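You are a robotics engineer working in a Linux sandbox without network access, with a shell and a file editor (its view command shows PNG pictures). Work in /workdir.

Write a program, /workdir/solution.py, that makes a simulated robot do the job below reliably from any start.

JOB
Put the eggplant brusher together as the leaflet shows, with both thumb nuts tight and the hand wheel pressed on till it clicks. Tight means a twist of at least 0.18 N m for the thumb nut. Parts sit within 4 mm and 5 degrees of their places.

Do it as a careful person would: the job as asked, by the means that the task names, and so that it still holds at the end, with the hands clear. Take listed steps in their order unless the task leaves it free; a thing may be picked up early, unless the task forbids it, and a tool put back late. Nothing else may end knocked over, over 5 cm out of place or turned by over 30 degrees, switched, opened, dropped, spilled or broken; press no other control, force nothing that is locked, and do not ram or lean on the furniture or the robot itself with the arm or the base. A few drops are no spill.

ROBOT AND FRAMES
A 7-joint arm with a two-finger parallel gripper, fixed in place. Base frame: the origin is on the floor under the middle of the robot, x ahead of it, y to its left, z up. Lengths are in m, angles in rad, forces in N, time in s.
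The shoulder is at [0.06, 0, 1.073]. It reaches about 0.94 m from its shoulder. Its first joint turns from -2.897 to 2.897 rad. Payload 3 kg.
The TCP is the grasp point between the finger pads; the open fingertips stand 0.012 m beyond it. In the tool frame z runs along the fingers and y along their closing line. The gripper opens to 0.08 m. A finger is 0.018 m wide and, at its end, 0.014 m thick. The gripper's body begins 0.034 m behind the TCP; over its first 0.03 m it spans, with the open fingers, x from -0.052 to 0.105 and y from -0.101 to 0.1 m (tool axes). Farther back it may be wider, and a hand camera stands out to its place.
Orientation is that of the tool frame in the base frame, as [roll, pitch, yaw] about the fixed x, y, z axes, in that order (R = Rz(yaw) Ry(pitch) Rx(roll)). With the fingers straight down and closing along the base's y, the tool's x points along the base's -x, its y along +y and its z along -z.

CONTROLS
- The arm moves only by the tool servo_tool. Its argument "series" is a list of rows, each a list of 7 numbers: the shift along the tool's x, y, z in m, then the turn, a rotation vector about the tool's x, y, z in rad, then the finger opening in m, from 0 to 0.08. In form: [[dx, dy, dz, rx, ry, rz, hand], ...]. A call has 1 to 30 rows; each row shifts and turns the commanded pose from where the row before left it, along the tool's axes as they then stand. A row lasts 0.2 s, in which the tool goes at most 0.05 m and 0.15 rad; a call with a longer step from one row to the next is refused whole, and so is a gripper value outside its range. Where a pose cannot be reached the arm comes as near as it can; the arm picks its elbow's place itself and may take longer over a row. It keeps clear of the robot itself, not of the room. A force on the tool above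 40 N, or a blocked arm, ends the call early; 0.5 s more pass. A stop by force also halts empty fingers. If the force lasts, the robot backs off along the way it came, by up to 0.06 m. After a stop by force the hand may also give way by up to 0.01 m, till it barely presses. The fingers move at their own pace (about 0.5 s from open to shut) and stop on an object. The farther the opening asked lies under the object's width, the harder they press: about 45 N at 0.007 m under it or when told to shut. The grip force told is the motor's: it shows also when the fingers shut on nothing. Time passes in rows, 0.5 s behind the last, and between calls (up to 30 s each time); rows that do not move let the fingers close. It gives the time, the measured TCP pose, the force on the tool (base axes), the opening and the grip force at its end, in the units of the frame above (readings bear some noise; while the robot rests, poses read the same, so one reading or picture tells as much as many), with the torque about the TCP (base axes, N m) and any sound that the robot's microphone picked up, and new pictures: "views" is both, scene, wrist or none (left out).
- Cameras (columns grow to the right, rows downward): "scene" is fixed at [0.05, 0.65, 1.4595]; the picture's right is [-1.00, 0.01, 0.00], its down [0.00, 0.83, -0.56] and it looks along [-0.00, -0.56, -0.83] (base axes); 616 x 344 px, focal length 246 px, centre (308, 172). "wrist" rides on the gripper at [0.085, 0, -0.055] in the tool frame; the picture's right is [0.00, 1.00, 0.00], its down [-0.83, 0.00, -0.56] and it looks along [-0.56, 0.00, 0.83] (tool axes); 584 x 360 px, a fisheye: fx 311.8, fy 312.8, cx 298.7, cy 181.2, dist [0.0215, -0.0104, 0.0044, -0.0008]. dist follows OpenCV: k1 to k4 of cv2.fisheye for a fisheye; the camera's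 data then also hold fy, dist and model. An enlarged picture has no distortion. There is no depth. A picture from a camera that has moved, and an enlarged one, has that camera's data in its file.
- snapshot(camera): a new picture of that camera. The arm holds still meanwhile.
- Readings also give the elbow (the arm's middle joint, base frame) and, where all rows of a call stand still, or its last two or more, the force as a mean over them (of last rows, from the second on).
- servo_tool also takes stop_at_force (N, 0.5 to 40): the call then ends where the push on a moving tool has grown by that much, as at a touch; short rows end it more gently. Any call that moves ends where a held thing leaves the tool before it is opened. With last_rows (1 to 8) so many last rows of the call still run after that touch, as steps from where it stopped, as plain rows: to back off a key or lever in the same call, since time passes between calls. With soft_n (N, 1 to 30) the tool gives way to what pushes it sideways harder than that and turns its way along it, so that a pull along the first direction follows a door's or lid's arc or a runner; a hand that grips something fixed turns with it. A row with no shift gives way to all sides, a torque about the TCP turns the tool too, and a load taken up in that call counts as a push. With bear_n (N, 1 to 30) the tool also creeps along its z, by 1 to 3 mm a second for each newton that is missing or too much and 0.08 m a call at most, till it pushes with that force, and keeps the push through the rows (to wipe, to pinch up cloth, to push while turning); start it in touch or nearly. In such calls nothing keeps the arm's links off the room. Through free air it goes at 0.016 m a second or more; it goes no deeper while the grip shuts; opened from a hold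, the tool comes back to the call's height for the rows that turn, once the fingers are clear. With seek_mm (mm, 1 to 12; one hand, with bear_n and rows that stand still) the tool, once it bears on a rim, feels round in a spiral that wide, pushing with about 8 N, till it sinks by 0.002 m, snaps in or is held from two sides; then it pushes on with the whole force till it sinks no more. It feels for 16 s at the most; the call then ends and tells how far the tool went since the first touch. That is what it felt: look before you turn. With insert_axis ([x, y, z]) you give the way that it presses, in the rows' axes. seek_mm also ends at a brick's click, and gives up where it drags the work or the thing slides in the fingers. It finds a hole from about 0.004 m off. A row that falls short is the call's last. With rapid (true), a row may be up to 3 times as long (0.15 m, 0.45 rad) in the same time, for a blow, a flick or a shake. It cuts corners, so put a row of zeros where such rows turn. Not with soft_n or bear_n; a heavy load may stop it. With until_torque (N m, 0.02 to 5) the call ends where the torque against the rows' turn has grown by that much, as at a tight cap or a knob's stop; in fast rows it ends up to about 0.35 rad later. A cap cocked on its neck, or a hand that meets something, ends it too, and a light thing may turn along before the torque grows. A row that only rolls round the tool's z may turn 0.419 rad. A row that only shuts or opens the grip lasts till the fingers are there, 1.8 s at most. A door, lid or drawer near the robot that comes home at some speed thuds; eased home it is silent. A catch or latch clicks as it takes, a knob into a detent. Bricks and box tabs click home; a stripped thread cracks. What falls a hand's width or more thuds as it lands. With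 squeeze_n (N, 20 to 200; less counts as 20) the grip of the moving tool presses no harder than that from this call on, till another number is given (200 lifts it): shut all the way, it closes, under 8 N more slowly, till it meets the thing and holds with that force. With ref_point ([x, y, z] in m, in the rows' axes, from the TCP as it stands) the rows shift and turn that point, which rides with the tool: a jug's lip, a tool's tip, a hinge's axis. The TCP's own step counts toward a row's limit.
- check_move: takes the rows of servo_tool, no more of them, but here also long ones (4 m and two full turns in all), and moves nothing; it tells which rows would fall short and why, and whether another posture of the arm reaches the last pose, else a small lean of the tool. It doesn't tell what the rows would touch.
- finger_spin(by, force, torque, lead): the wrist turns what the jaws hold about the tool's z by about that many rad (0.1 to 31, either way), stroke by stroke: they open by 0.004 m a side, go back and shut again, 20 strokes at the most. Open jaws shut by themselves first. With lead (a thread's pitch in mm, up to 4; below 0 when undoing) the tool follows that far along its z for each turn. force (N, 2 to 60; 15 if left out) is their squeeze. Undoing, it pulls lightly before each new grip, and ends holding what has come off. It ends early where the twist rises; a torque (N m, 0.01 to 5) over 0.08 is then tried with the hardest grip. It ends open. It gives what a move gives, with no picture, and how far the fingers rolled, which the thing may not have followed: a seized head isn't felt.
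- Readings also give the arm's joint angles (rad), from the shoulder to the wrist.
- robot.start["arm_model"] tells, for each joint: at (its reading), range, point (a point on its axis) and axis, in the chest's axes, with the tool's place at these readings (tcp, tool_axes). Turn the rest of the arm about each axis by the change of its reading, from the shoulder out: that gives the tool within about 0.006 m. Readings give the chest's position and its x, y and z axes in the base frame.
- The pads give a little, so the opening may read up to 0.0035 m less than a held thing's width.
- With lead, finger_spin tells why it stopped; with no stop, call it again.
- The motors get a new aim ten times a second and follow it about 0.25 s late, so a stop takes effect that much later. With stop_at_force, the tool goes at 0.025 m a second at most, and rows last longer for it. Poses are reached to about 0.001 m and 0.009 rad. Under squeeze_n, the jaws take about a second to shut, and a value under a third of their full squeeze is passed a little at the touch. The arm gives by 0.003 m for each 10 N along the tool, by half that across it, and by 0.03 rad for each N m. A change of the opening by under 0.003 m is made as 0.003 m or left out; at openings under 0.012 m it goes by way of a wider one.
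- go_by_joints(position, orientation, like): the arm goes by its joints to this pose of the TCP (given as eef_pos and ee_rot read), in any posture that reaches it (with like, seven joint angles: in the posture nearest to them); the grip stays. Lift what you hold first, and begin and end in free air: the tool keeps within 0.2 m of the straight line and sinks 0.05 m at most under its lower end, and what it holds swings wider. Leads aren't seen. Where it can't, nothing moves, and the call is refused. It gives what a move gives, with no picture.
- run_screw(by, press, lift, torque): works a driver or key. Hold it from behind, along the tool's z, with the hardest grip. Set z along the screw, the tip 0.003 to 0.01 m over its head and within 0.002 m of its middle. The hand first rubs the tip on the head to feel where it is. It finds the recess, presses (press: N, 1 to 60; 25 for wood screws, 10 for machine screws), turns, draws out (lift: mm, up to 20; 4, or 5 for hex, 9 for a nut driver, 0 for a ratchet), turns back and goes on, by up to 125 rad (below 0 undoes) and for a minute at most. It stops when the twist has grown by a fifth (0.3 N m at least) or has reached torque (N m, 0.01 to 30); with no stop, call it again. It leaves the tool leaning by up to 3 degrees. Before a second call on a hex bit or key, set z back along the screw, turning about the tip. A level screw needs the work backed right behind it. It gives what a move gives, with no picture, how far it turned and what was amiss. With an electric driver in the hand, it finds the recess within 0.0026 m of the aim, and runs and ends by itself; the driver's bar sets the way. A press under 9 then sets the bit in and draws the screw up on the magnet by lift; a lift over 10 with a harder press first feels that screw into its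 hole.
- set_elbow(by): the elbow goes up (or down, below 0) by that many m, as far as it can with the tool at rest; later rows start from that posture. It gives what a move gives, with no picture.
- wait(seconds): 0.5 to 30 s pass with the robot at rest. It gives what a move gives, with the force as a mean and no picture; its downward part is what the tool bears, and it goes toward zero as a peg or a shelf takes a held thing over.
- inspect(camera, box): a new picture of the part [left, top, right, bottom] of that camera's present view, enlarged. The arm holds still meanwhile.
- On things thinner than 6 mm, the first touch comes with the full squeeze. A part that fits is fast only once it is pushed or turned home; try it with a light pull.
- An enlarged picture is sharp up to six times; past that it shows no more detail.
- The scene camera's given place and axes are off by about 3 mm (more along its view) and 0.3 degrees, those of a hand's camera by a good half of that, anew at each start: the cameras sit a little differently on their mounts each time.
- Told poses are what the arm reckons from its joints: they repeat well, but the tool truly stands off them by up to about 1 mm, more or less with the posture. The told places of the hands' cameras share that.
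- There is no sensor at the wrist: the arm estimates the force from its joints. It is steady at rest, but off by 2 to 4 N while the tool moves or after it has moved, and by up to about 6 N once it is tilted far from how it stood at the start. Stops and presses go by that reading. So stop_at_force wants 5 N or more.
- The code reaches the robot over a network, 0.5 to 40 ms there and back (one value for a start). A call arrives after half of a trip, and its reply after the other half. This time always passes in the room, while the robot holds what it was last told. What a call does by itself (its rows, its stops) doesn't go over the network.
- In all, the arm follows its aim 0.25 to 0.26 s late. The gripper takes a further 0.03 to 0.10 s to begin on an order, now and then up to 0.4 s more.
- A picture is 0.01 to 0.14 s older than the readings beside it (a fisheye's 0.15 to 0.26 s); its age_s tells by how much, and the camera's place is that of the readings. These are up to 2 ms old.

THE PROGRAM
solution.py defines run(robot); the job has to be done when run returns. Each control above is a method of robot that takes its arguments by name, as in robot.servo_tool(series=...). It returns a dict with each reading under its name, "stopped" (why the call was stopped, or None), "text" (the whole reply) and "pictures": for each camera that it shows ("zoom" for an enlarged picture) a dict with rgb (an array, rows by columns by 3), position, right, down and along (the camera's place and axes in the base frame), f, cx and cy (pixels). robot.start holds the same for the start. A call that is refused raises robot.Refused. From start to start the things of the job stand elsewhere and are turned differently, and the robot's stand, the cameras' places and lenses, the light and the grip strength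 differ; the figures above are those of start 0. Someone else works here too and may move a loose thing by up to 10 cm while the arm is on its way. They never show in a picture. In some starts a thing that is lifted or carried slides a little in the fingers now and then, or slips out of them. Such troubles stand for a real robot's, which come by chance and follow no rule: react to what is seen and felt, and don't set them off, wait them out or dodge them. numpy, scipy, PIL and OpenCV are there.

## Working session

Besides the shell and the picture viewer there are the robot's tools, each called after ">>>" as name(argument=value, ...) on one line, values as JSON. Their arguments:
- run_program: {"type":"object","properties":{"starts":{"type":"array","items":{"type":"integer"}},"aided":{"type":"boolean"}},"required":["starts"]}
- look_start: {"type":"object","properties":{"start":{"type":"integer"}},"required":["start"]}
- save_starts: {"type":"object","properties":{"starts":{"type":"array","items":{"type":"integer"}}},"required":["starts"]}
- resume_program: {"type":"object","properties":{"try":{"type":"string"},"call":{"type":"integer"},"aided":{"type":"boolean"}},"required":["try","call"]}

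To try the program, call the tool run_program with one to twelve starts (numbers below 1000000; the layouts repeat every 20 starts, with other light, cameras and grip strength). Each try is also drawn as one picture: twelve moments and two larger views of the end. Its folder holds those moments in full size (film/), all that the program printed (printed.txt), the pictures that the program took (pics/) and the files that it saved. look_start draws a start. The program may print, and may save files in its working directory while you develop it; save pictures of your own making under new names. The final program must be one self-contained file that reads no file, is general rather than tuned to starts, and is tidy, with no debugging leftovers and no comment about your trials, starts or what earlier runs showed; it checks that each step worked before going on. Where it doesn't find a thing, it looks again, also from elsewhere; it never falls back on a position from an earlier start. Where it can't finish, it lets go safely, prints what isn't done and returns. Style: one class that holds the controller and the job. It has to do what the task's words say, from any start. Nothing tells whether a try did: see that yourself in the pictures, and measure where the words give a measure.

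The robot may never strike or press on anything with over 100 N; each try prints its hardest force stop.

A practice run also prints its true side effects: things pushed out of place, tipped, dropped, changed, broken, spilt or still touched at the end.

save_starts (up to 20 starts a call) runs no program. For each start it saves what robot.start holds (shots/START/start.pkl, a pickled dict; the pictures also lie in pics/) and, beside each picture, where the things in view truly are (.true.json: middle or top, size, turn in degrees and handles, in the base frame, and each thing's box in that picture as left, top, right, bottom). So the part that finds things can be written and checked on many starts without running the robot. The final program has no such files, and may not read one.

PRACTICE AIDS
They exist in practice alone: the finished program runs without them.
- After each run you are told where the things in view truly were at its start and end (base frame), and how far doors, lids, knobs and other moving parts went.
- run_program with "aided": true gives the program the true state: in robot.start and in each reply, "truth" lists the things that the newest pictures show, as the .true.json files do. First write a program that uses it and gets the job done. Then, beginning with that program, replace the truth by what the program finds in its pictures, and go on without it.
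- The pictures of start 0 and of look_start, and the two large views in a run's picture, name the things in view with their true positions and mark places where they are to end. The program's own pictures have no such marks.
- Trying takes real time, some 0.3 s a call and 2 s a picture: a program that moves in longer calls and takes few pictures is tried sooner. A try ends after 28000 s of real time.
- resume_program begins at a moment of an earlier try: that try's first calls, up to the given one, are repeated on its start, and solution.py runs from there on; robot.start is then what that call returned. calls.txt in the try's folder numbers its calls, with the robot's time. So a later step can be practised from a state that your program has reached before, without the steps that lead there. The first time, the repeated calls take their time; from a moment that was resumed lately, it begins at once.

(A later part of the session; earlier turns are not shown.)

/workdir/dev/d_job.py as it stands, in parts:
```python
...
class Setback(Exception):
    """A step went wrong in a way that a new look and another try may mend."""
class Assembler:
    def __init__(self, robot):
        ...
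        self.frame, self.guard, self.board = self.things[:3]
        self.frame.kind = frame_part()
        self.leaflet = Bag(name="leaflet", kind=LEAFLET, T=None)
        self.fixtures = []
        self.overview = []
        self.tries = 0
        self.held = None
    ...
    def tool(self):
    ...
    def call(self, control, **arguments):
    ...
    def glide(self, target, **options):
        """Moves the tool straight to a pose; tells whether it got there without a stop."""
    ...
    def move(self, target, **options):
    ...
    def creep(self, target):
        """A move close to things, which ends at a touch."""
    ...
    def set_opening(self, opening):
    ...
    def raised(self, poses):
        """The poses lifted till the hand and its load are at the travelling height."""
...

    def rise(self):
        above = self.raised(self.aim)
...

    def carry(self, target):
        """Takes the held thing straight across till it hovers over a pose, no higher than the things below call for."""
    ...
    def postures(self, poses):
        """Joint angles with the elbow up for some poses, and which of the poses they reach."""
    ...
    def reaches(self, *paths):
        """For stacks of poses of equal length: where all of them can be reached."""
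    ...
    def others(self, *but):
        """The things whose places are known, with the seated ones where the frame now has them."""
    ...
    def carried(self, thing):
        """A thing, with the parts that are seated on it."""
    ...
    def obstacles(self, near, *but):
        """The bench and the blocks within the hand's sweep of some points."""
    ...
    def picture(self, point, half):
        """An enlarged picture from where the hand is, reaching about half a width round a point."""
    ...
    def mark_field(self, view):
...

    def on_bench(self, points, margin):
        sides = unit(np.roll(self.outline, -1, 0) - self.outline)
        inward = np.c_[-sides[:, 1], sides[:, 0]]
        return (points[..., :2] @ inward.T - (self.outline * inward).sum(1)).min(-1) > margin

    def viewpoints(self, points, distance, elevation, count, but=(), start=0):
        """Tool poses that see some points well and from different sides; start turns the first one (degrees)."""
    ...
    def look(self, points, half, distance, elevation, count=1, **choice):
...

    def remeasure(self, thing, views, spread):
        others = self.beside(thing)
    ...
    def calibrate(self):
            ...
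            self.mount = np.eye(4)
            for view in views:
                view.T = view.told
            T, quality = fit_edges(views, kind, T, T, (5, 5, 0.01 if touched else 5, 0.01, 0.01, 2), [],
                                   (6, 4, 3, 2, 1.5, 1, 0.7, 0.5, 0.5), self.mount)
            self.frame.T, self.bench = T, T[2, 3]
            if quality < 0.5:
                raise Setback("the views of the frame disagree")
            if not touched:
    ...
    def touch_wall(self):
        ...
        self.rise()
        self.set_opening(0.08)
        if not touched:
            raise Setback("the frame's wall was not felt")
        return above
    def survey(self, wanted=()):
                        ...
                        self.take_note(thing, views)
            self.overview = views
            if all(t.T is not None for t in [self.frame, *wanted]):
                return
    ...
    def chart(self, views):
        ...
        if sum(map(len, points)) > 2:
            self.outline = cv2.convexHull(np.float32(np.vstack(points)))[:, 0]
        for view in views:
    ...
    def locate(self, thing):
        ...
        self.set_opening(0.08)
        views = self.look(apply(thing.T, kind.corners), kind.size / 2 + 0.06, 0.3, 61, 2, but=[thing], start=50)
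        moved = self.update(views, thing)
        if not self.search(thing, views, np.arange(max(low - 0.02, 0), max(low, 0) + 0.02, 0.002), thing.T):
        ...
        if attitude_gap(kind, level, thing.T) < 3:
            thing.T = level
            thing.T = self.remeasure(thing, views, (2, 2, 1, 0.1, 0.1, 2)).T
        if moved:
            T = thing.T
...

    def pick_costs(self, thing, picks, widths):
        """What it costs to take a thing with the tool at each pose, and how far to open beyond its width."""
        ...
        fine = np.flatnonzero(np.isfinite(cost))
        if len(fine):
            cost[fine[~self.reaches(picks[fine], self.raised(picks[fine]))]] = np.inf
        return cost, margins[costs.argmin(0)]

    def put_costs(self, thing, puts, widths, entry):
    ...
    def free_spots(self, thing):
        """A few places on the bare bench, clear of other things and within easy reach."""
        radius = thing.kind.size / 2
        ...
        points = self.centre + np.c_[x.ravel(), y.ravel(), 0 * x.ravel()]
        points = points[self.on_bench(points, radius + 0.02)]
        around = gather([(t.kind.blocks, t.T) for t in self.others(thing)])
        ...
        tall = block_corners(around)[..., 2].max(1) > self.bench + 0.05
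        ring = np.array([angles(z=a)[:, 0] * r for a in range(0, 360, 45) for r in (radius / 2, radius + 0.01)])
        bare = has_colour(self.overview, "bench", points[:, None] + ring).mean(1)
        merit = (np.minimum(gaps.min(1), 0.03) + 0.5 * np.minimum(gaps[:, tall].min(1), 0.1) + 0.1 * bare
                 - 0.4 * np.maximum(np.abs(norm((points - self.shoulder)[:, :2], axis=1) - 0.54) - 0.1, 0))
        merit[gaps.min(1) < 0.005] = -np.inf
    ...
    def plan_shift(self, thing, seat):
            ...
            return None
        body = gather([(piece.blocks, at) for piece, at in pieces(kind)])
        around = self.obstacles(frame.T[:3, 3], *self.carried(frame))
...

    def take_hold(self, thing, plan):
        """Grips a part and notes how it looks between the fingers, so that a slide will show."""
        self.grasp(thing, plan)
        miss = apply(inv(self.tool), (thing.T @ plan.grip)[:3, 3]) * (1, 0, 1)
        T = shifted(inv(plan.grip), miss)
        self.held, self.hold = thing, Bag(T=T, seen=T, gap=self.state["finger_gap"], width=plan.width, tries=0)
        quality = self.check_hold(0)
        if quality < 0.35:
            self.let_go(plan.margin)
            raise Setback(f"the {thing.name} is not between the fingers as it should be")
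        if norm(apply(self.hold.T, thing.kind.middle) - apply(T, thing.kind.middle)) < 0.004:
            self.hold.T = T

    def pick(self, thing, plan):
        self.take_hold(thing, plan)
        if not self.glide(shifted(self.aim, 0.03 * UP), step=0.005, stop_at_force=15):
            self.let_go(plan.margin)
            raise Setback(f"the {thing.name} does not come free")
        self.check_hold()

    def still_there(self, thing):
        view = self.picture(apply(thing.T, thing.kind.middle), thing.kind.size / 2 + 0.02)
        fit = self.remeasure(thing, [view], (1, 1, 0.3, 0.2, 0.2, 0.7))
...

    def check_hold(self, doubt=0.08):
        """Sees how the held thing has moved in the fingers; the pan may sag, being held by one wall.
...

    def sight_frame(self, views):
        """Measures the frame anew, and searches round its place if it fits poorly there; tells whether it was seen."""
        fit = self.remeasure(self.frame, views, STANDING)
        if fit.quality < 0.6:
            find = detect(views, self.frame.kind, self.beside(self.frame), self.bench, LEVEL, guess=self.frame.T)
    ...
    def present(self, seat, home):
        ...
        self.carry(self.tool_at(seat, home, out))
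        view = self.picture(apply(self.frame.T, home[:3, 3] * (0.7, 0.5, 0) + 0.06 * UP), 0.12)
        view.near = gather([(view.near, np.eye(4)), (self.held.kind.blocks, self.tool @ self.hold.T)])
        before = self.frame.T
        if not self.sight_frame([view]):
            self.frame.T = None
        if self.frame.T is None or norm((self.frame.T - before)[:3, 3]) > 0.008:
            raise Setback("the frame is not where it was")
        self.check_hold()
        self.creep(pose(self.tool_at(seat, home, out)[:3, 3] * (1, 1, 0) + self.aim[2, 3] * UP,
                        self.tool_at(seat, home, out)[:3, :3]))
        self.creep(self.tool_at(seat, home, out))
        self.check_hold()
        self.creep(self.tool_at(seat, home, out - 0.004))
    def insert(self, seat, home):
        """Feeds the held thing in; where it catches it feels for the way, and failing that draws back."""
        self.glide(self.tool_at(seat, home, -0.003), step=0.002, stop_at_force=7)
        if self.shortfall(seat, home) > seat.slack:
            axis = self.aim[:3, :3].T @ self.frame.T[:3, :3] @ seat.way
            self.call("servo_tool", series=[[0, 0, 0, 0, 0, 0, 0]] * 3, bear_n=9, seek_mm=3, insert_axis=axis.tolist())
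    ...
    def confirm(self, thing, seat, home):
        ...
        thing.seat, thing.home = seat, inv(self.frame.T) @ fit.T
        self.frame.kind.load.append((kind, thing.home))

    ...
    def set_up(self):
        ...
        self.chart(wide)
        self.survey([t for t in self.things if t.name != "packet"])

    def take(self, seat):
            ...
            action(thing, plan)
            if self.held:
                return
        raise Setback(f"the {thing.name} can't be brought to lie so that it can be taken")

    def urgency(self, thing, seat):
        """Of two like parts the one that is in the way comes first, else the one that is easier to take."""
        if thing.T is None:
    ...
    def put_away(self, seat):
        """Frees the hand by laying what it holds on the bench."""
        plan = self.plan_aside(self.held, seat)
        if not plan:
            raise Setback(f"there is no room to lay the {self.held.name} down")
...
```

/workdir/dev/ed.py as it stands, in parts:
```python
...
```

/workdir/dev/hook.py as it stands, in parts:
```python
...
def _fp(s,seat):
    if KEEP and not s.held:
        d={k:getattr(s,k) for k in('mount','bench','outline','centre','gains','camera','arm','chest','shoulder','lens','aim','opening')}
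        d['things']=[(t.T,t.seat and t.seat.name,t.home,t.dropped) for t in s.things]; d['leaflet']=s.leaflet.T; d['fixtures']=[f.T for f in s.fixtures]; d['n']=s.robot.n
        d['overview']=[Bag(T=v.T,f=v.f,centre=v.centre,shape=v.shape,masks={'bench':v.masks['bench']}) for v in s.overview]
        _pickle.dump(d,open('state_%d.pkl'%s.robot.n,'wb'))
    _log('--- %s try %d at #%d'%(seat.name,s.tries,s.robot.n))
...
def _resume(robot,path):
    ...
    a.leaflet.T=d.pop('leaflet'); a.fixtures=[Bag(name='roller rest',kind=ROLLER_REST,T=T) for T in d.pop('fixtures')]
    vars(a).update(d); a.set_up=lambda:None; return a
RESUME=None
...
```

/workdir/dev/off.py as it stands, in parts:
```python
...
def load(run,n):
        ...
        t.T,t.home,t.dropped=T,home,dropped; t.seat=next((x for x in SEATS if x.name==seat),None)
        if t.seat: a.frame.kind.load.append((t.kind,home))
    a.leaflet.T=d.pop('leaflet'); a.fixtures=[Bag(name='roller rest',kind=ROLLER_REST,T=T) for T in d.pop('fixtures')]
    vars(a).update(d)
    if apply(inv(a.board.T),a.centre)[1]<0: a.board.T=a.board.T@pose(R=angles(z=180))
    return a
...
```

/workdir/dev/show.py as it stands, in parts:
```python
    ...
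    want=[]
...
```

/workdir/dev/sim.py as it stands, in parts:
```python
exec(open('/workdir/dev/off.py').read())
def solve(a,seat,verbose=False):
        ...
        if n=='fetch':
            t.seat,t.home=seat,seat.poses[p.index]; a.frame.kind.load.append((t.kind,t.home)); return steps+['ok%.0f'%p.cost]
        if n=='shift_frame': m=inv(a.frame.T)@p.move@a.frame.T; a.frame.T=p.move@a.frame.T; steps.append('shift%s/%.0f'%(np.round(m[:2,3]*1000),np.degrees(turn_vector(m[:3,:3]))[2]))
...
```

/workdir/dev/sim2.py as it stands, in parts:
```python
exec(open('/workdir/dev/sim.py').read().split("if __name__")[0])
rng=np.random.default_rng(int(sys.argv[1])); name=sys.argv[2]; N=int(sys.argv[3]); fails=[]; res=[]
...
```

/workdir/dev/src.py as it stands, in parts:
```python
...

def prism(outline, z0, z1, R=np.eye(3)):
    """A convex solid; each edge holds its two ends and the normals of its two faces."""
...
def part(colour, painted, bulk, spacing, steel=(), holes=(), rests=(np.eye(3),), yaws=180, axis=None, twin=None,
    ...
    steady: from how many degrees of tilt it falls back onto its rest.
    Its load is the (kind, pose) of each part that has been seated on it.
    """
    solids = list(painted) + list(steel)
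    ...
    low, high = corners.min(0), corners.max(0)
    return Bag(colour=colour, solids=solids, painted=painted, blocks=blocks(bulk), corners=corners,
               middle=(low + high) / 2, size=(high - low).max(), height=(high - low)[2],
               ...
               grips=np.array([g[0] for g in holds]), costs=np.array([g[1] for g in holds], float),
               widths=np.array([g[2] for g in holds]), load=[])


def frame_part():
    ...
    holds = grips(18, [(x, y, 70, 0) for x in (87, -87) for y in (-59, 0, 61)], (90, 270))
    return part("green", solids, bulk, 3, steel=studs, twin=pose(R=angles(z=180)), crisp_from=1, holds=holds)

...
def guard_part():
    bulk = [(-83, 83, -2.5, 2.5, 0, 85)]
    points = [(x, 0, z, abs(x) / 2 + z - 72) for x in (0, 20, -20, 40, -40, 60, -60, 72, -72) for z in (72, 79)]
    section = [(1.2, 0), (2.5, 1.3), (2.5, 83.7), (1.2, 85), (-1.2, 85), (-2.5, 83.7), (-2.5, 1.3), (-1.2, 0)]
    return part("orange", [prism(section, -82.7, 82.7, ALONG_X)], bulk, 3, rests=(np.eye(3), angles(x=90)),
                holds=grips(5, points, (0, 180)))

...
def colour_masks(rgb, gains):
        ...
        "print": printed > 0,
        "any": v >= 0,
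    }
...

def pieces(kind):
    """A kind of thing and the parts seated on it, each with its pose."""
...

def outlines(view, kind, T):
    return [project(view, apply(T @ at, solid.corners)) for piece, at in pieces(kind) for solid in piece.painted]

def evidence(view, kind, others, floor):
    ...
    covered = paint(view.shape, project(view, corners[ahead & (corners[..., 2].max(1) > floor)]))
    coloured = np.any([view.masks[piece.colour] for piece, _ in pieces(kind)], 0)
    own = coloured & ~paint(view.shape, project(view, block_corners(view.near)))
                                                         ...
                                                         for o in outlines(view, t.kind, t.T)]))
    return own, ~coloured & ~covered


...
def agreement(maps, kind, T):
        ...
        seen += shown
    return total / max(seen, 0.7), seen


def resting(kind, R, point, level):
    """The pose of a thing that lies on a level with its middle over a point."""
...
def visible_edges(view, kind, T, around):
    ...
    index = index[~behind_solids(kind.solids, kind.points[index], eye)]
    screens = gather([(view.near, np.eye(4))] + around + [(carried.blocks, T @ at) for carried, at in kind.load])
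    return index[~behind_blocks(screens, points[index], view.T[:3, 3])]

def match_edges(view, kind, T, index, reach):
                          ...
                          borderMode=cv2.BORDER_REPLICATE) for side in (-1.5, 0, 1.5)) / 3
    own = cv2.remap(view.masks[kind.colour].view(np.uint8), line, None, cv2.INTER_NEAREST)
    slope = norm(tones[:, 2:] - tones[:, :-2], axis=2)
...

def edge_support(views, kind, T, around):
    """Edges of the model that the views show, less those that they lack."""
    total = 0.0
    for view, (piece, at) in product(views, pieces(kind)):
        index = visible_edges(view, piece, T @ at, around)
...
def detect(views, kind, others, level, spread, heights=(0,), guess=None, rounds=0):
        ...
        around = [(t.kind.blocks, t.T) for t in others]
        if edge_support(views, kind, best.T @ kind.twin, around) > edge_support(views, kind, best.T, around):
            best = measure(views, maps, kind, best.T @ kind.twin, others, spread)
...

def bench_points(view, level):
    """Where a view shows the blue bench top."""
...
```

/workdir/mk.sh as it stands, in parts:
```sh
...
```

View /workdir/v/a.png

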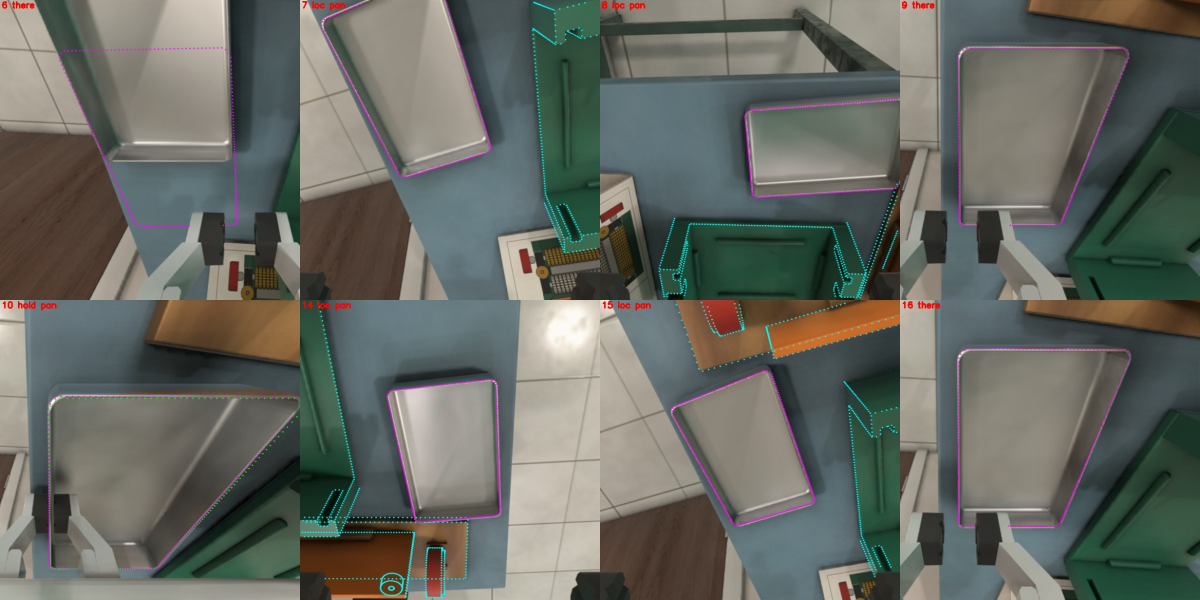

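```bash
cd /workdir && cat > /tmp/e.py <<'EOF'
exec(open('/workdir/dev/ed.py').read())
# ---- composite frame
sub(P,"    Its load is the (kind, pose) of each part that has been seated on it.\n","")
sub(P,"return Bag(colour=colour, solids=solids,","return Bag(colour=colour, colours={colour}, solids=solids,")
sub(P,"widths=np.array([g[2] for g in holds]), load=[])\n",'''widths=np.array([g[2] for g in holds]))


def joined(kind, other, at):
    """How a kind of thing looks with another one seated on it."""
    def placed(solids):
        return [Bag(corners=apply(at, s.corners), normals=s.normals @ R.T, offsets=s.offsets + s.normals @ R.T @ at[:3, 3])
                for s in solids]

    R = at[:3, :3]
    whole = Bag(**vars(kind))
    whole.colours = kind.colours | other.colours
    whole.solids, whole.painted = kind.solids + placed(other.solids), kind.painted + placed(other.painted)
    added = dict(points=apply(at, other.points), tangents=other.tangents @ R.T, first=other.first @ R.T,
                 second=other.second @ R.T, sharp=other.sharp, bare=np.ones_like(other.bare))
    for name, rows in added.items():
        setattr(whole, name, np.concatenate([getattr(kind, name), rows]))
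    return whole
''')
between(V,"def pieces(kind):","def outlines","")
sub(V,"    return [project(view, apply(T @ at, solid.corners)) for piece, at in pieces(kind) for solid in piece.painted]","    return [project(view, apply(T, solid.corners)) for solid in kind.painted]")
sub(V,"[view.masks[piece.colour] for piece, _ in pieces(kind)]","[view.masks[colour] for colour in kind.colours]")
sub(V,"    return own, ~coloured & ~covered\n",'    return own, ~coloured & ~covered & ~view.masks["glare"]\n')
sub(V,'''        "any": v >= 0,''','''        "glare": rgb[..., :2].min(2) > 250,
        "any": v >= 0,''')
sub(V,'''    screens = gather([(view.near, np.eye(4))] + around + [(carried.blocks, T @ at) for carried, at in kind.load])
    return index[~behind_blocks(screens, points[index], view.T[:3, 3])]''','''    return index[~behind_blocks(gather([(view.near, np.eye(4))] + around), points[index], view.T[:3, 3])]''')
sub(V,"own = cv2.remap(view.masks[kind.colour].view(np.uint8),",'own = cv2.remap(np.uint8(view.masks[kind.colour] | view.masks["glare"]),')
between(V,"    for view, (piece, at) in product(views, pieces(kind)):","    return total\n\n\ndef has_room",'''    for view in views:
        index = visible_edges(view, kind, T, around)
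        if len(index):
            reach = max(2.0, 0.8 * MM * pixels_per_m(view, T[:3, 3]))
            _, offset, worth, _ = match_edges(view, kind, T, index, reach)
            total += (worth * (np.abs(offset) < reach) - 0.4).sum()
''')
sub(J,"        self.frame.kind = frame_part()\n","")
sub(J,"        self.frame.kind.load.append((kind, thing.home))","        self.frame.kind = joined(self.frame.kind, kind, thing.home)")
sub(J,"        body = gather([(piece.blocks, at) for piece, at in pieces(kind)])","        body = gather([(kind.blocks, np.eye(4))] + [(t.kind.blocks, t.home) for t in self.things if t.seat])")
for f in (H,'/workdir/dev/off.py'): sub(f,"a.frame.kind.load.append((t.kind,home))","a.frame.kind=joined(a.frame.kind,t.kind,home)")
sub('/workdir/dev/sim.py',"a.frame.kind.load.append((t.kind,t.home)); ",""); sub('/workdir/dev/sim2.py',"; a.frame.kind.load.append((t.kind,t.home))","")
# ---- guard grips: the camera sees the whole near end
between(P,"    points = [(x, 0, z, abs(x) / 2 + z - 72)","    section =",'''    holds = [g for side, heading in ((-1, 0), (1, 180)) for g in grips(  # off its middle, the camera sees one end whole
        5, [(side * x, 0, z, abs(x - 35) / 2 + z - 72) for x in range(-65, 66, 20) for z in (72, 79)], [heading])]
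''')
sub(P,"                holds=grips(5, points, (0, 180)))","                holds=holds)")
# ---- climbing at full stretch
between(J,"    def rise(self):","    def carry(self",'''    def climb(self, start):
        """The way from a pose up to the travelling height; at full stretch the arm draws in as it goes."""
        above = self.raised(start)
        if self.reaches(above[None])[0]:
            return [above]
        inward = unit((self.shoulder - start[:3, 3]) * (1, 1, 0))
        rungs = np.array([[shifted(blend(start, above, share), back * inward) for back in np.arange(0, 0.1, 0.006)]
                          for share in (0.25, 0.5, 0.75, 1)])
        fine = self.reaches(rungs.reshape(-1, 4, 4)).reshape(4, -1)
        return list(rungs[range(4), fine.argmax(1)])

    def rise(self):
        if self.raised(self.aim)[2, 3] > self.aim[2, 3] + 0.003:
            for T in self.climb(self.aim):
                self.move(T)

    def travel(self, target):
        """Up, across by the joints, and down to a pose."""
        self.rise()
        *below, above = self.climb(target)
        joints, _ = self.postures(above[None])
        try:
            stopped = self.call("go_by_joints", position=above[:3, 3].tolist(), like=joints[0].tolist(),
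                                orientation=Rotation.from_matrix(above[:3, :3]).as_euler("xyz").tolist())
            self.aim = self.tool
        except self.robot.Refused:
            stopped = not self.glide(above)
        if stopped:
            raise Setback("the arm was stopped on its way across")
        if above[2, 3] > target[2, 3] + 0.002:
            for T in below[::-1] + [target]:
                self.move(T)

''')
# ---- nothing lies under the bench top
sub(J,'''            thing.T = level
            thing.T = self.remeasure(thing, views, (2, 2, 1, 0.1, 0.1, 2)).T
''','''            sunk = max(self.bench - apply(level, kind.corners)[:, 2].min(), 0)
            thing.T = shifted(level, sunk * UP)
            thing.T = self.remeasure(thing, views, (2, 2, 0.1 if sunk else 1, 0.1, 0.1, 2)).T
''')
# ---- free spots only where the kit lay
sub(J,"        self.overview = []\n","        self.area = None\n")
sub(J,"            self.overview = views\n","")
between(J,"    def on_bench(self","    def viewpoints",'''    def on_bench(self, points, margin):
        return within(self.outline, points, margin)

''')
sub(G,"def prism(",'''def hull(points):
    return cv2.convexHull(np.float32(points[:, :2]))[:, 0]


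def within(outline, points, margin):
    """Which points lie inside a convex outline, seen from above, by more than a margin."""
    sides = unit(np.roll(outline, -1, 0) - outline)
    inward = np.c_[-sides[:, 1], sides[:, 0]]
    return (points[..., :2] @ inward.T - (outline * inward).sum(1)).min(-1) > margin


def prism(''')
sub(J,"cv2.convexHull(np.float32(np.vstack(points)))[:, 0]","hull(np.vstack(points))")
sub(J,'''        self.survey([t for t in self.things if t.name != "packet"])
''','''        kit = [t for t in self.things if t.name != "packet"]
        self.survey(kit)
        self.area = hull(np.vstack([apply(t.T, t.kind.corners) for t in kit]))
''')
sub(J,'"""A few places on the bare bench, clear of other things and within easy reach."""','"""A few places on the bench where the kit was laid out, clear of other things and within easy reach."""')
sub(J,"points[self.on_bench(points, radius + 0.02)]","points[self.on_bench(points, radius + 0.02) & within(self.area, points, radius - 0.07)]")
between(J,"        ring = np.array([angles(z=a)[:, 0] * r for a in range(0, 360, 45)","                 - 0.4 * np.max","        merit = (np.minimum(gaps.min(1), 0.03) + 0.5 * np.minimum(gaps[:, tall].min(1), 0.1)\n")
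sub(H,"'centre','gains'","'centre','area','gains'")
between(H,"        d['overview']=","        _pickle.dump(d","")
sub(H,"    vars(a).update(d); a.set_up","    a.area=hull(np.vstack([apply(t.T,t.kind.corners) for t in a.things[:-2] if t.T is not None])); vars(a).update(d); a.set_up")
sub('/workdir/dev/off.py',"    vars(a).update(d)\n","    a.area=hull(np.vstack([apply(t.T,t.kind.corners) for t in a.things[:-2] if t.T is not None])); vars(a).update(d)\n")
# ---- putting back
sub(J,'''        """Frees the hand by laying what it holds on the bench."""
        plan = self.plan_aside(self.held, seat)
''','''        """Frees the hand by putting back what it holds, or by laying it on the bench."""
        plan = self.plan(self.held, self.hold.origin[None], np.zeros(1), 0.02 * UP) or self.plan_aside(self.held, seat)
''')
EOF
python3 /tmp/e.py && ./mk.sh && cat > /tmp/t.py <<'EOF'
exec(open('/workdir/dev/off.py').read())
def state(run,n): return load(run,max(k for k in (int(f.split('_')[-1][:-4]) for f in glob.glob('/workdir/runs/%s/state_*'%run)) if k<=n))
run='029_start245'
for lo,hi,name in((373,380,'nut'),(434,441,'nut'),(665,672,'guard'),(688,695,'guard')):
    a=state(run,lo); vs=views(run,lo+1,hi); a.leaflet.T=dict(vs[0].d['things'])['leaflet']
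    for v in vs: a.mark_field(v)
    c=on_level(vs[0],vs[0].centre,a.bench+.02); T=min((T for n,T in vs[0].d['things'] if n==name),key=lambda T:norm(T[:3,3]-c))
    t=min((t for t in a.things if t.name==name and not t.seat),key=lambda t:9 if t.T is None else norm(t.T[:3,3]-c)); t.T=T; low=apply(T,t.kind.corners)[:,2].min()-a.bench
    m=a.remeasure(t,vs,LOOSE); print(name,len(vs),'low %.1f'%(low*1000),'score %.2f f%.2f q%.2f seen %.2f'%(m.score,m.filled,m.quality,m.seen),fmt(m.T),a.search(t,vs,np.arange(max(low-.02,0),max(low,0)+.02,.002),T),a.on_bench(m.T[:3,3],0))
# frame under its load
run='029_start243'
for v in views(run,495,600):
    if v.d['held'] and v.f<700:
        a=state(run,v.d['n']); a.frame.T=dict(v.d['things'])['frame']; v.near=gather([(v.near,np.eye(4)),(PARTS['wheel'].blocks,v.d['tool']@v.d['held'][1])]); t0=time.time(); m=a.remeasure(a.frame,[v],STANDING); print(v.d['n'],v.f,'q%.2f f%.2f'%(m.quality,m.filled),fmt(inv(a.frame.T)@m.T),time.time()-t0)
EOF
python3 /tmp/t.py
```

```text
nut 2 low -0.5 score 0.80 f0.64 q0.86 seen 1.31 [565.6 84.1 739.2 | -0.3 -1.6 -4.0] True True
nut 2 low -0.1 score 0.39 f0.54 q0.24 seen 1.24 [697.7 51.5 744.8 | -0.6 34.4 -15.4] True True
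guard 2 low 0.1 score 0.29 f-0.09 q0.57 seen 2.00 [399.3 749.6 739.8 | -0.1 0.1 -150.0] False True
guard 2 low -2.5 score 0.49 f0.22 q0.67 seen 2.00 [399.9 749.9 740.3 | 0.1 0.2 30.1] False True
500 621.8 q0.00 f0.00 [0.0 0.0 0.0 | 0.0 0.0 0.0] 0.004612445831298828
503 621.8 q0.00 f0.00 [0.0 0.0 0.0 | 0.0 0.0 0.0] 0.0064928531646728516
507 365.3 q0.47 f0.00 [-0.6 1.3 -0.0 | 0.0 0.0 -0.8] 0.042128562927246094Traceback (most recent call last):
  File "/tmp/t.py", line 14, in <module>
    a=state(run,v.d['n']); a.frame.T=dict(v.d['things'])['frame']; v.near=gather([(v.near,np.eye(4)),(PARTS['wheel'].blocks,v.d['tool']@v.d['held'][1])]); t0=time.time(); m=a.remeasure(a.frame,[v],STANDING); print(v.d['n'],v.f,'q%.2f f%.2f'%(m.quality,m.filled),fmt(inv(a.frame.T)@m.T),time.time()-t0)
                                     ~~~~~~~~~~~~~~~~~~~^^^^^^^^^
KeyError: 'frame'
```

```bash
cd /workdir && grep -H "slipped out\|left the tool\|has been moved" runs/*/log.txt runs/*/printed.txt 2>/dev/null | grep -v SETBACK | cut -c6-110; grep -c "confirm #" runs/0[12]*/log.txt | grep -v ":0" | tr '\n' ' '
```

```text
013_start0/log.txt:    raise Setback(f"the {thing.name} has been moved")
013_start0/log.txt:<run_path>.Setback: the pan has been moved
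014_start0/log.txt:    raise Setback("something near has been moved")
014_start0/log.txt:<run_path>.Setback: something near has been moved
022_start0/log.txt:   #54 go_by_joints STOP the held thing left the tool; the commanded pose is now the m
022_start0/log.txt:  P: the pan slipped out of the fingers
023_start0/log.txt:   #54 go_by_joints STOP the held thing left the tool; the commanded pose is now the m
023_start0/log.txt:  P: the pan slipped out of the fingers
023_start0/log.txt:  P: the keeper has been moved
023_start0/log.txt:   #316 servo_tool STOP stopped in row 6: the held thing left the tool; the commanded 
023_start0/log.txt:  P: the nut slipped out of the fingers
024_start0/log.txt:   #42 servo_tool STOP stopped in row 5: the held thing left the tool; the commanded p
024_start0/log.txt:    raise Setback(f"the {thing.name} slipped out of the fingers")
024_start0/log.txt:<run_path>.Setback: the pan slipped out of the fingers
025_start222/log.txt:  P: the keeper has been moved
025_start222/log.txt:  P: the keeper has been moved
025_start222/log.txt:  P: the keeper has been moved
025_start222/log.txt:  P: the keeper has been moved
025_start222/log.txt:  P: the keeper has been moved
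025_start222/log.txt:  P: the nut has been moved
025_start223/log.txt:  P: the keeper has been moved
025_start226/log.txt:  P: the nut has been moved
026_start221/log.txt:  P: the nut has been moved
029_start243/log.txt:  P: the pan has been moved
029_start243/log.txt:  P: the pan slipped out of the fingers
029_start243/log.txt:   #97 servo_tool STOP stopped in row 9: the held thing left the tool; the commanded
029_start243/log.txt:  P: the pan slipped out of the fingers
029_start245/log.txt:  P: the pan has been moved
013_start0/printed.txt:    raise Setback(f"the {thing.name} has been moved")
013_start0/printed.txt:<run_path>.Setback: the pan has been moved
014_start0/printed.txt:    raise Setback("something near has been moved")
014_start0/printed.txt:<run_path>.Setback: something near has been moved
024_start0/printed.txt:    raise Setback(f"the {thing.name} slipped out of the fingers")
024_start0/printed.txt:<run_path>.Setback: the pan slipped out of the fingers
runs/021_start0/log.txt:3 runs/023_start0/log.txt:9 runs/025_start221/log.txt:5 runs/025_start222/log.txt:9 runs/025_start223/log.txt:4 runs/025_start224/log.txt:3 runs/025_start225/log.txt:4 runs/025_start226/log.txt:7 runs/029_start241/log.txt:6 runs/029_start243/log.txt:8 runs/029_start244/log.txt:9 runs/029_start245/log.txt:8 
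```

```bash
cd /workdir && cat > /tmp/e.py <<'EOF'
exec(open('/workdir/dev/ed.py').read())
between(V,"def edge_support(","def has_room",'''def edge_tally(views, kind, T, around):
    """How many edge points of the model the views bear out, and how many should show."""
    matched = count = 0
    for view in views:
        index = visible_edges(view, kind, T, around)
        if len(index):
            reach = max(2.0, 0.5 * MM * pixels_per_m(view, T[:3, 3]))
            _, offset, worth, _ = match_edges(view, kind, T, index, reach)
            matched, count = matched + (worth * (np.abs(offset) < reach)).sum(), count + len(index)
    return np.array([matched, count])


''')
sub(V,"        if edge_support(views, kind, best.T @ kind.twin, around) > edge_support(views, kind, best.T, around):",
"        gain = edge_tally(views, kind, best.T @ kind.twin, around) - edge_tally(views, kind, best.T, around)\n        if gain[0] > 0.4 * gain[1]:")
sub(V,"max(2.0, 0.5 * MM * pixels_per_m(view, T[:3, 3]))","max(2.0, 0.8 * MM * pixels_per_m(view, T[:3, 3]))")
sub(V,"def bench_points(",'''def follow_hold(view, kind, known, tool, around, doubt, sag):
    """The pose of a thing between the fingers, and the share of its edges that bear it out.

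    It counts as still at the known pose unless another fits better by the doubt, and by more the less that
    one lies straight below it. sag: by how many degrees it may hang over sideways.
    """
    def share(T):
        matched, count = edge_tally([view], kind, T, around)
        return matched / max(count, expected, 1)

    def worth(T):
        slide = apply(T @ inv(known), tool[:3, 3]) - tool[:3, 3]
        odd = norm(slide - UP * min(slide[2], 0)) / MM + attitude_gap(kind, T, known) / (1 + sag / 2)
        return share(T) - min(0.015 * odd, 0.12)

    expected = edge_tally([view], kind, known, around)[1]
    firm = fit_edges([view], kind, known, tool, (0.3, 0.3, 0.3, 0.4, 0.5, 0.4), around, (1.5, 1, 0.6))[0]
    starts = [drawn(0, 0, z, angles(x=tip)) for tip, z in product({0, sag, -sag}, (0, 4, 8))]
    fits = [fit_edges([view], kind, tool @ start @ inv(tool) @ known, tool, (1, 0.5, 3, 1 + sag, 2, 1), around,
                      (3, 2.5, 1.5, 1, 0.6, 0.4))[0] for start in starts]
    starts = [drawn(0, 0, 0, angles(y=swing)) for swing in (0, 8, -8)]
    if max(map(share, fits)) < 0.65:
        starts += [drawn(x, 0, z, angles(y=swing)) for x, z, swing in product((0, 7, -7), (0, 6), (0, 15, -15, 28, -28))]
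    fits += [fit_edges([view], kind, tool @ start @ inv(tool) @ known, tool, (4, 0.5, 4, 1 + sag, 8, 1), around)[0]
             for start in starts]
    slid = max(fits, key=worth)
    T = slid if worth(slid) > max(share(firm) + doubt, 0.3) else firm
    return T, share(T)


def bench_points(''')
between(J,"    def take_hold(self","    def still_there",'''    def take_hold(self, thing, plan):
        """Grips a part and notes how it looks between the fingers, so that a slide will show."""
        self.grasp(thing, plan)
        miss = apply(inv(self.tool), (thing.T @ plan.grip)[:3, 3]) * (1, 0, 1)
        T = shifted(inv(plan.grip), miss)
        self.held = thing
        self.hold = Bag(T=T, seen=T, origin=thing.T, gap=self.state["finger_gap"], width=plan.width, tries=0)
        if self.screened(thing, self.tool[None])[0]:
            return
        if self.check_hold(-0.05) < 0.3:
            self.let_go(plan.margin)
            raise Setback(f"the {thing.name} is not between the fingers as it should be")
        if norm(apply(self.hold.T, thing.kind.middle) - apply(T, thing.kind.middle)) < 0.004:
            self.hold.T = T

    def pick(self, thing, plan):
        self.take_hold(thing, plan)
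        if not self.glide(shifted(self.aim, 0.03 * UP), step=0.005, stop_at_force=15):
            self.let_go(plan.margin)
            raise Setback(f"the {thing.name} does not come free")

''')
between(J,"    def check_hold(self","    def sight_frame",'''    def check_hold(self, doubt=0.05):
        """Sees how the held thing has moved in the fingers; the pan may sag, being held by one wall."""
        kind, hold = self.held.kind, self.hold
        view = self.picture(apply(self.tool @ hold.T, kind.middle), kind.size / 2 + 0.015)
        T, share = follow_hold(view, kind, self.tool @ hold.seen, self.tool, [(t.kind.blocks, t.T) for t in self.others()],
                               doubt, sag=5 * (self.held.name == "pan"))
        hold.T, hold.seen = inv(self.tool) @ T @ inv(hold.seen) @ hold.T, inv(self.tool) @ T
        return share

''')
sub(J,"    def pick_costs(self",'''    def screened(self, thing, tools):
        """At which poses of the tool other things stand between the hand camera and a part."""
        around = self.obstacles(thing.T[:3, 3], thing)
        points = apply(thing.T, thing.kind.middle) + 0.012 * np.array([[1, 0, 1], [-1, 0, 1], [0, 1, 1], [0, -1, 1]])
        return np.array([behind_blocks(around, points, eye).any() for eye in (tools @ self.camera)[:, :3, 3]])

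    def pick_costs(self''')
sub(J,'''        if len(fine):
            cost[fine[~self.reaches(picks[fine], self.raised(picks[fine]))]] = np.inf
''','''        if len(fine):
            cost[fine] += 15 * self.screened(thing, picks[fine])
            cost[fine[~self.reaches(picks[fine], self.raised(picks[fine]))]] = np.inf
''')
EOF
python3 /tmp/e.py && ./mk.sh && cat > dev/th.py <<'EOF'
exec(open('/workdir/dev/off.py').read())
NAME={'frame':'brusher frame','guard':'splash guard','wheel':'hand wheel','pan':'dirt pan','keeper':'bearing keeper','nut':'thumb nut'}
def gap(kind,A,B):
    B=unspun(kind,B,A); return norm(apply(A,kind.corners)-apply(B,kind.corners),axis=1).max()*1000
only=sys.argv[1].split(','); stats={}; rng=np.random.default_rng(0)
for run in sys.argv[2:]:
    seen=None; last=-9
    for d in raw(run):
        if not d.get('held'): seen=None; continue
        name,H=d['held']; kind=PARTS[name]; tool=d['tool']
        if only!=['all'] and name not in only: continue
        v=view_of(d)
        if norm(project(v,apply(tool@H,kind.middle))-v.centre)>90 and kind.size<.1 or (seen is not None and abs(v.f-f0)>25): continue
        around=[(t.kind.blocks,t.T) for t in things(v)]; sag=5*(name=='pan')
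        tr=d['truth'].get(NAME.get(name,name)); loc=apply(inv(tool),min(tr,key=lambda x:norm(apply(tool@H,kind.middle)-x['centre']))['centre'])*1000 if tr else np.zeros(3)
        if seen is None:
            T,q=follow_hold(v,kind,tool@H,tool,around,-.05,sag); seen=inv(tool)@T; f0=v.f; loc0=loc
            if gap(kind,tool@H,T)>3 or q<.5: print(run[-3:],d['n'],name,'REF q%.2f'%q,fmt(seen@inv(H)))
            continue
        T,q=follow_hold(v,kind,tool@seen,tool,around,.05,sag); new=inv(tool)@T
        moved=(apply(new,kind.middle)-apply(seen,kind.middle))*1000
        if gap(kind,seen,new)>1.2 or norm(loc-loc0)>2.2 or q<.45: print(run[-3:],d['n'],name,'q%.2f'%q,'saw',np.round(moved,1),'%.1f deg'%attitude_gap(kind,seen,new),'truth',np.round(loc-loc0,1))
        seen=new; loc0=loc
        if q>.45:
            for tag,S in (('down',drawn(0,0,rng.uniform(2,8),angles(y=rng.normal(0,1)))),('swing',drawn(rng.normal(0,1),0,rng.normal(0,1),angles(y=rng.choice([-1,1])*rng.uniform(4,25))))):
                T2,_=follow_hold(v,kind,tool@inv(S)@seen,tool,around,.05,sag); stats.setdefault((name,tag),[]).append(gap(kind,T,T2))
for k,e in sorted(stats.items()): print(k,len(e),np.round(np.percentile(e,[50,80,100]),1))
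EOF
python3 dev/th.py all 029_start241 029_start243 > /tmp/o1 2>&1 & python3 dev/th.py all 029_start244 029_start245 > /tmp/o2 2>&1; wait; cat /tmp/o1 /tmp/o2
```

```text
241 56 pan q0.95 saw [-1.3 -0.2  3.4] 4.1 deg truth [ 0.3 -0.2  2. ]
241 78 pan REF q0.96 [-0.7 -0.7 2.0 | -0.9 0.6 0.0]
241 167 short brush q0.98 saw [-0.3 -0.4  1.3] 0.1 deg truth [ 0.3 -0.6  1.8]
243 172 drive brush q0.95 saw [-0.   0.1 -0.4] 0.5 deg truth [ 0.4 -0.4 -0.3]
243 651 guard q0.57 saw [8.5 0.2 0. ] 15.8 deg truth [ 8.6 -0.2 -1. ]
('drive brush', 'down') 8 [0.3 0.5 0.7]
('drive brush', 'swing') 8 [0.4 0.8 2.7]
('guard', 'down') 13 [0.7 1.7 2.8]
('guard', 'swing') 13 [0.8 1.3 8.4]
('pan', 'down') 10 [1.2 1.8 8.7]
('pan', 'swing') 10 [1.  2.3 6.6]
('short brush', 'down') 8 [0.2 0.2 0.7]
('short brush', 'swing') 8 [0.1 0.3 0.6]
244 64 pan q0.92 saw [ 0.5 -0.3  0.2] 0.5 deg truth [ 1.2 -0.5 -0.5]
244 445 guard q0.58 saw [ 0.3 -0.2  1.9] 0.3 deg truth [ 0.5 -0.7  0.3]
244 459 guard q0.44 saw [-0.2  0.3  8.2] 0.3 deg truth [-9.8  0.3 -1.1]
245 75 pan q0.83 saw [-0.2  0.7  3. ] 3.0 deg truth [ 0.1 -0.2  0.4]
245 638 guard q0.54 saw [-0.3 -0.1  7.2] 0.8 deg truth [-4.1  0.1 -0.8]
245 655 guard q0.44 saw [-0.   0.1  0. ] 0.2 deg truth [-6.2  0.6 -1.8]
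245 660 guard q0.42 saw [ 0.   0.2 -0. ] 0.1 deg truth [-0.3 -1.2 -0.2]
('drive brush', 'down') 8 [0.6 1.2 1.7]
('drive brush', 'swing') 8 [0.2 0.5 0.9]
('guard', 'down') 14 [ 2.7  6.9 33.5]
('guard', 'swing') 14 [ 9.2 23.7 33.8]
('pan', 'down') 7 [0.7 1.3 2. ]
('pan', 'swing') 7 [ 2.  17.4 30.6]
('short brush', 'down') 8 [0.2 0.3 5.9]
('short brush', 'swing') 8 [0.2 0.4 1.3]
```

```bash
cd /workdir && sed -i 's/-v.centre)>90 and kind.size<.1 or/-np.array(v.shape[::-1])\/2)>1e9 or/' dev/th.py; python3 dev/th.py keeper,nut,wheel 029_start241 029_start243 > /tmp/o1 2>&1 & python3 dev/th.py keeper,nut,wheel 029_start244 029_start245 > /tmp/o2 2>&1; wait; cat /tmp/o1 /tmp/o2; python3 - <<'EOF'
exec(open('/workdir/dev/off.py').read())
print([(d['n'],d['held'][0][:3],d['f'],d['rgb'].shape[0],np.round(d['centre']).tolist()) for d in raw('029_start244') if d['held']][12:26])
EOF
```

```text
241 261 keeper q0.96 saw [-1.1  0.2  3.1] 1.6 deg truth [-0.4 -0.2  2.8]
241 337 nut REF q0.00 [-0.0 -0.0 -0.0 | 0.0 0.0 0.0]
241 357 nut REF q0.00 [0.0 -0.0 -0.0 | 0.0 0.0 -0.0]
241 377 nut REF q0.00 [-0.0 -0.0 0.0 | 0.0 -0.0 -0.0]
241 397 nut REF q0.00 [0.0 0.0 0.0 | 0.0 0.0 0.0]
241 417 nut REF q0.00 [-0.0 0.0 -0.0 | 0.0 0.0 -0.0]
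241 437 nut REF q0.00 [-0.0 0.0 -0.0 | 0.0 0.0 0.0]
243 352 keeper q0.95 saw [ 0.5 -0.1  0.9] 0.3 deg truth [-0.1  0.5  2.2]
243 554 wheel q0.86 saw [-1.6 -0.2 -0.2] 3.0 deg truth [-1.7  0.1  0. ]
243 597 wheel q0.86 saw [-1.9 -0.6 -0.3] 3.2 deg truth [-1.6 -1.  -0.2]
('keeper', 'down') 12 [0.3 0.7 2.5]
('keeper', 'swing') 12 [ 0.4  2.  16.4]
('nut', 'down') 9 [0.5 0.8 0.9]
('nut', 'swing') 9 [1.3 1.5 3.6]
('wheel', 'down') 9 [0.3 0.5 1. ]
('wheel', 'swing') 9 [0.3 1.  1.7]
245 468 nut REF q0.00 [0.0 0.0 0.0 | 0.0 -0.0 -0.0]
245 488 nut REF q0.00 [0.0 0.0 -0.0 | -0.0 -0.0 0.0]
245 508 nut REF q0.00 [-0.0 0.0 -0.0 | 0.0 -0.0 -0.0]
('keeper', 'down') 18 [0.2 0.9 2.6]
('keeper', 'swing') 18 [0.2 1.2 5.3]
('nut', 'down') 12 [0.2 0.6 0.7]
('nut', 'swing') 12 [1.4 1.8 3.2]
('wheel', 'down') 6 [0.1 0.2 0.3]
('wheel', 'swing') 6 [0.1 0.3 1. ]
[(144, 'sho', 377.3, 584, [236.0, 294.0]), (146, 'sho', 394.6, 584, [291.0, 294.0]), (150, 'sho', 394.4, 584, [295.0, 294.0]), (179, 'kee', 462.7, 584, [293.0, 248.0]), (182, 'kee', 464.5, 584, [294.0, 248.0]), (185, 'kee', 360.1, 584, [387.0, 294.0]), (187, 'kee', 462.7, 584, [293.0, 248.0]), (191, 'kee', 464.5, 584, [292.0, 248.0]), (237, 'kee', 443.8, 584, [292.0, 261.0]), (240, 'kee', 443.8, 584, [292.0, 261.0]), (243, 'kee', 359.5, 584, [195.0, 294.0]), (245, 'kee', 445.5, 584, [291.0, 261.0]), (249, 'kee', 443.8, 584, [294.0, 261.0]), (278, 'nut', 966.1, 584, [292.0, -50.0])]
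```

```bash
cd /workdir && cat > /tmp/e.py <<'EOF'
exec(open('/workdir/dev/ed.py').read())
between(J,"        view = self.picture(apply(self.frame.T, home[:3, 3] * (0.7","        self.check_hold()\n        self.creep(pose(",'''        before = self.frame.T
        if not self.sight_frame([self.picture(apply(before, home[:3, 3] * (0.7, 0.5, 0) + 0.06 * UP), 0.12)]):
            if not self.sight_frame(self.look(apply(before, self.frame.kind.corners), 0.24, 0.42, 61, 2,
                                              but=self.carried(self.frame))):
                self.frame.T = None
                raise Setback("the frame is not where it was")
            self.carry(self.tool_at(seat, home, out))
        if norm((self.frame.T - before)[:3, 3]) > 0.008:
            raise Setback("the frame has been moved")
''')
sub(J,'''        fit = self.remeasure(self.frame, views, STANDING)
        if fit.quality < 0.6:''','''        if self.held:
            for view in views:
                load = view.told @ inv(self.camera) @ self.hold.T
                view.near = gather([(view.near, np.eye(4)), (self.held.kind.blocks, load)])
        fit = self.remeasure(self.frame, views, STANDING)
        if fit.quality < 0.6:''')
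sub(J,'''        self.glide(self.tool_at(seat, home, -0.003), step=0.002, stop_at_force=7)
        if self.shortfall(seat, home) > seat.slack:
            axis''','''        if self.held is self.guard:  # caught at one end, it would swing in the fingers before any push is felt
            before = self.hold.T
            self.glide(self.tool_at(seat, home, seat.depth - 0.01), step=0.002, stop_at_force=7)
            self.check_hold()
            if attitude_gap(seat.kind, before, self.hold.T) > 2.5:
                self.draw_back(seat, home)
                raise Setback(f"the {seat.name} catches at one end")
        self.glide(self.tool_at(seat, home, -0.003), step=0.002, stop_at_force=7)
        if self.shortfall(seat, home) > seat.slack:
            axis''')
sub(J,'''        views = self.look(apply(thing.T, kind.corners), kind.size / 2 + 0.06, 0.3, 61, 2, but=[thing], start=50)
        moved =''','''        views = self.look_at(thing)
        moved =''')
sub(J,'''        self.set_opening(0.08)
        views = self.look_at(thing)
        moved''','''        views = self.look_at(thing)
        moved''')
sub(J,'''        self.set_opening(0.08)
        views = self.look(apply(thing.T, kind.corners), max(kind.size / 2 + 0.06, 0.1), 0.3, 61, 2, but=[thing], start=50)
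''','''        views = self.look_at(thing, least=0.1)
''')
sub(J,"    def remeasure(self",'''    def look_at(self, thing, least=0.0):
        """Two close views of a thing from different sides; the guard's faces mirror too much when seen steeply."""
        self.set_opening(0.08)
        return self.look(apply(thing.T, thing.kind.corners), max(thing.kind.size / 2 + 0.06, least), 0.3,
                         50 if thing is self.guard else 61, 2, but=self.carried(thing), start=50)

    def remeasure(self''')
EOF
python3 /tmp/e.py; grep -n "^--- splash guard try 0" runs/029*/log.txt; ./rs.sh 029_start244 395; ls runs/029_start244/state*
```

```text
runs/029_start243/log.txt:208:--- splash guard try 0 at #614
runs/029_start244/log.txt:142:--- splash guard try 0 at #395
runs/029_start245/log.txt:218:--- splash guard try 0 at #600
runs/029_start244/state_121.pkl
runs/029_start244/state_162.pkl
runs/029_start244/state_203.pkl
runs/029_start244/state_261.pkl
runs/029_start244/state_306.pkl
runs/029_start244/state_353.pkl
runs/029_start244/state_38.pkl
runs/029_start244/state_395.pkl
runs/029_start244/state_482.pkl
runs/029_start244/state_489.pkl
runs/029_start244/state_512.pkl
runs/029_start244/state_529.pkl
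runs/029_start244/state_80.pkl
```

>>> resume_program(try="029_start244", call=395, aided=true)

```text
start 244: the program ran to its end; ended at 1022 s after 69 calls; force stops 0; side effects: none; picture: runs/030_start244/film.png
truly, at the start (base frame, m): brusher frame middle [0.619, 0.496, 0.791], turned -54.0 degrees; dirt pan middle [0.742, 0.324, 0.751], turned -42.0 degrees; drive brush middle [0.444, 0.636, 0.769], turned -41.0 degrees; short brush middle [0.485, 0.58, 0.769], turned -41.0 degrees; bearing keeper middle [0.453, 0.354, 0.758], turned 122.0 degrees; bearing keeper middle [0.493, 0.275, 0.758], turned 18.0 degrees; splash guard middle [0.551, 0.286, 0.79], turned -46.0 degrees; thumb nut middle [0.335, 0.483, 0.748], turned -141.0 degrees; thumb nut middle [0.693, 0.242, 0.748], turned -36.0 degrees; hand wheel middle [0.601, 0.184, 0.775], turned -136.0 degrees; fittings board middle [0.513, 0.28, 0.752], turned -46.0 degrees
truly, at the end (base frame, m): brusher frame middle [0.603, 0.492, 0.791], turned -57.0 degrees; dirt pan middle [0.603, 0.493, 0.761], turned 123.0 degrees; drive brush middle [0.587, 0.464, 0.801], turned -147.0 degrees; short brush middle [0.628, 0.508, 0.801], turned 33.0 degrees; bearing keeper middle [0.65, 0.42, 0.817], turned 123.0 degrees; bearing keeper middle [0.556, 0.565, 0.817], turned 123.0 degrees; splash guard middle [0.653, 0.525, 0.812], turned -57.0 degrees; thumb nut middle [0.651, 0.419, 0.835], turned -10.0 degrees; thumb nut middle [0.555, 0.564, 0.835], turned 135.0 degrees; hand wheel middle [0.643, 0.379, 0.801], turned -147.0 degrees; fittings board middle [0.513, 0.281, 0.752], turned -46.0 degrees; brusher leaflet middle [0.719, 0.703, 0.873], turned -42.0 degrees; roller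 rest middle [0.459, 0.602, 0.747], turned -41.0 degrees
truly, parts that move: light switch rocker turns from -7 (shut) to 7 (open) degrees: 7 at the start, 7 to 7 on the way, 7 at the end; second light switch rocker turns from -7 (shut) to 7 (open) degrees: 7 at the start, 7 to 7 on the way, 7 at the end; brown mailer right inner wall turns from 90 (shut) to 0 (open) degrees: -0 at the start, -0 to -0 on the way, -0 at the end; brown mailer right wall top turns from 90 (shut) to 0 (open) degrees: -0 at the start, -0 to -0 on the way, -0 at the end; brown mailer right back ear turns from 90 (shut) to 0 (open) degrees: 0 at the start, 0 to 0 on the way, 0 at the end; brown mailer right outer wall turns from 90 (shut) to 0 (open) degrees: -0 at the start, -0 to -0 on the way, -0 at the end
```

```bash
cd /workdir && sed -n '/splash guard try 0/,$p' runs/030_start244/log.txt | cut -c1-170; python3 dev/show.py 030_start244 1-2,8-15 5 240;  python3 dev/th.py guard 030_start244
```

```text
--- splash guard try 0 at #395
locate #395-402 1.2s guard tilt 0.0 z 2.8 err [-0.5  0.5 -4.1] d2
plan_seat #402-402 1.4s guard none
plan_shift #402-402 0.7s worth 11.4 at [87. 61. 70.] move [-10.9 -13.5 -0.0 | 0.0 0.0 -3.2]
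  still_there #405-407 0.1s [-0.2 -0.2 0.1 | 0.1 0.1 0.3]q0.88 f0.40 seen 0.34 d3
locate #414-422 2.7s frame tilt 0.1 z -0.1 err [-0.1 -0.   0.5] d5
shift_frame #402-422 2.9s [602.8 492.0 740.5 | 0.0 0.1 -56.8]
locate #422-429 1.0s guard tilt 0.0 z 8.4 err [-0.3  0.4  1.5] d7
plan_seat #429-429 0.6s guard cost 0 lean 0/0 at [-35.   0.  72.] margin 12.0/8.0
  still_there #432-434 0.1s [-0.2 -0.0 -0.0 | 0.1 0.0 0.1]q0.97 f0.63 seen 0.85 d8
  check_hold #437-439 0.2s REF gap 5.0 [0.2 -0.2 1.0 | -0.2 0.1 0.0] q0.85 d9
pick #429-440 0.4s 
  sight_frame #443-443 0.2s [-0.1 -0.6 -0.0 | 0.0 -0.0 0.1]q0.79 f0.72 seen 0.83 d10
  check_hold #443-445 0.2s firm gap 5.0 [0.1 0.1 -0.0 | 0.1 0.0 0.1] q0.79 d11
  check_hold #447-449 0.2s firm gap 5.0 [0.1 -0.1 -0.0 | 0.0 0.1 -0.1] q0.75 d12
  check_hold #451-453 0.2s firm gap 5.0 [0.0 -0.1 -0.0 | -0.0 0.1 -0.0] q0.75 d13
insert #450-454 0.2s short 0.7 force [1.4, 0.4, 0.1]
  sight_frame #464-464 0.2s [-0.5 0.1 0.1 | 0.0 0.0 -0.0]q0.78 f0.73 seen 1.78 d14
confirm #457-464 0.6s splash guard [-0.0 -0.0 -0.9 | 0.1 0.1 -0.1] q0.87 f0.41 seen 1.37 d16
  P: The splash guard is in place.
  P: The brusher is assembled.
calls 464 cpu 11
10
('guard', 'down') 3 [4.6 4.7 4.8]
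('guard', 'swing') 3 [3.7 5.8 7.2]
```

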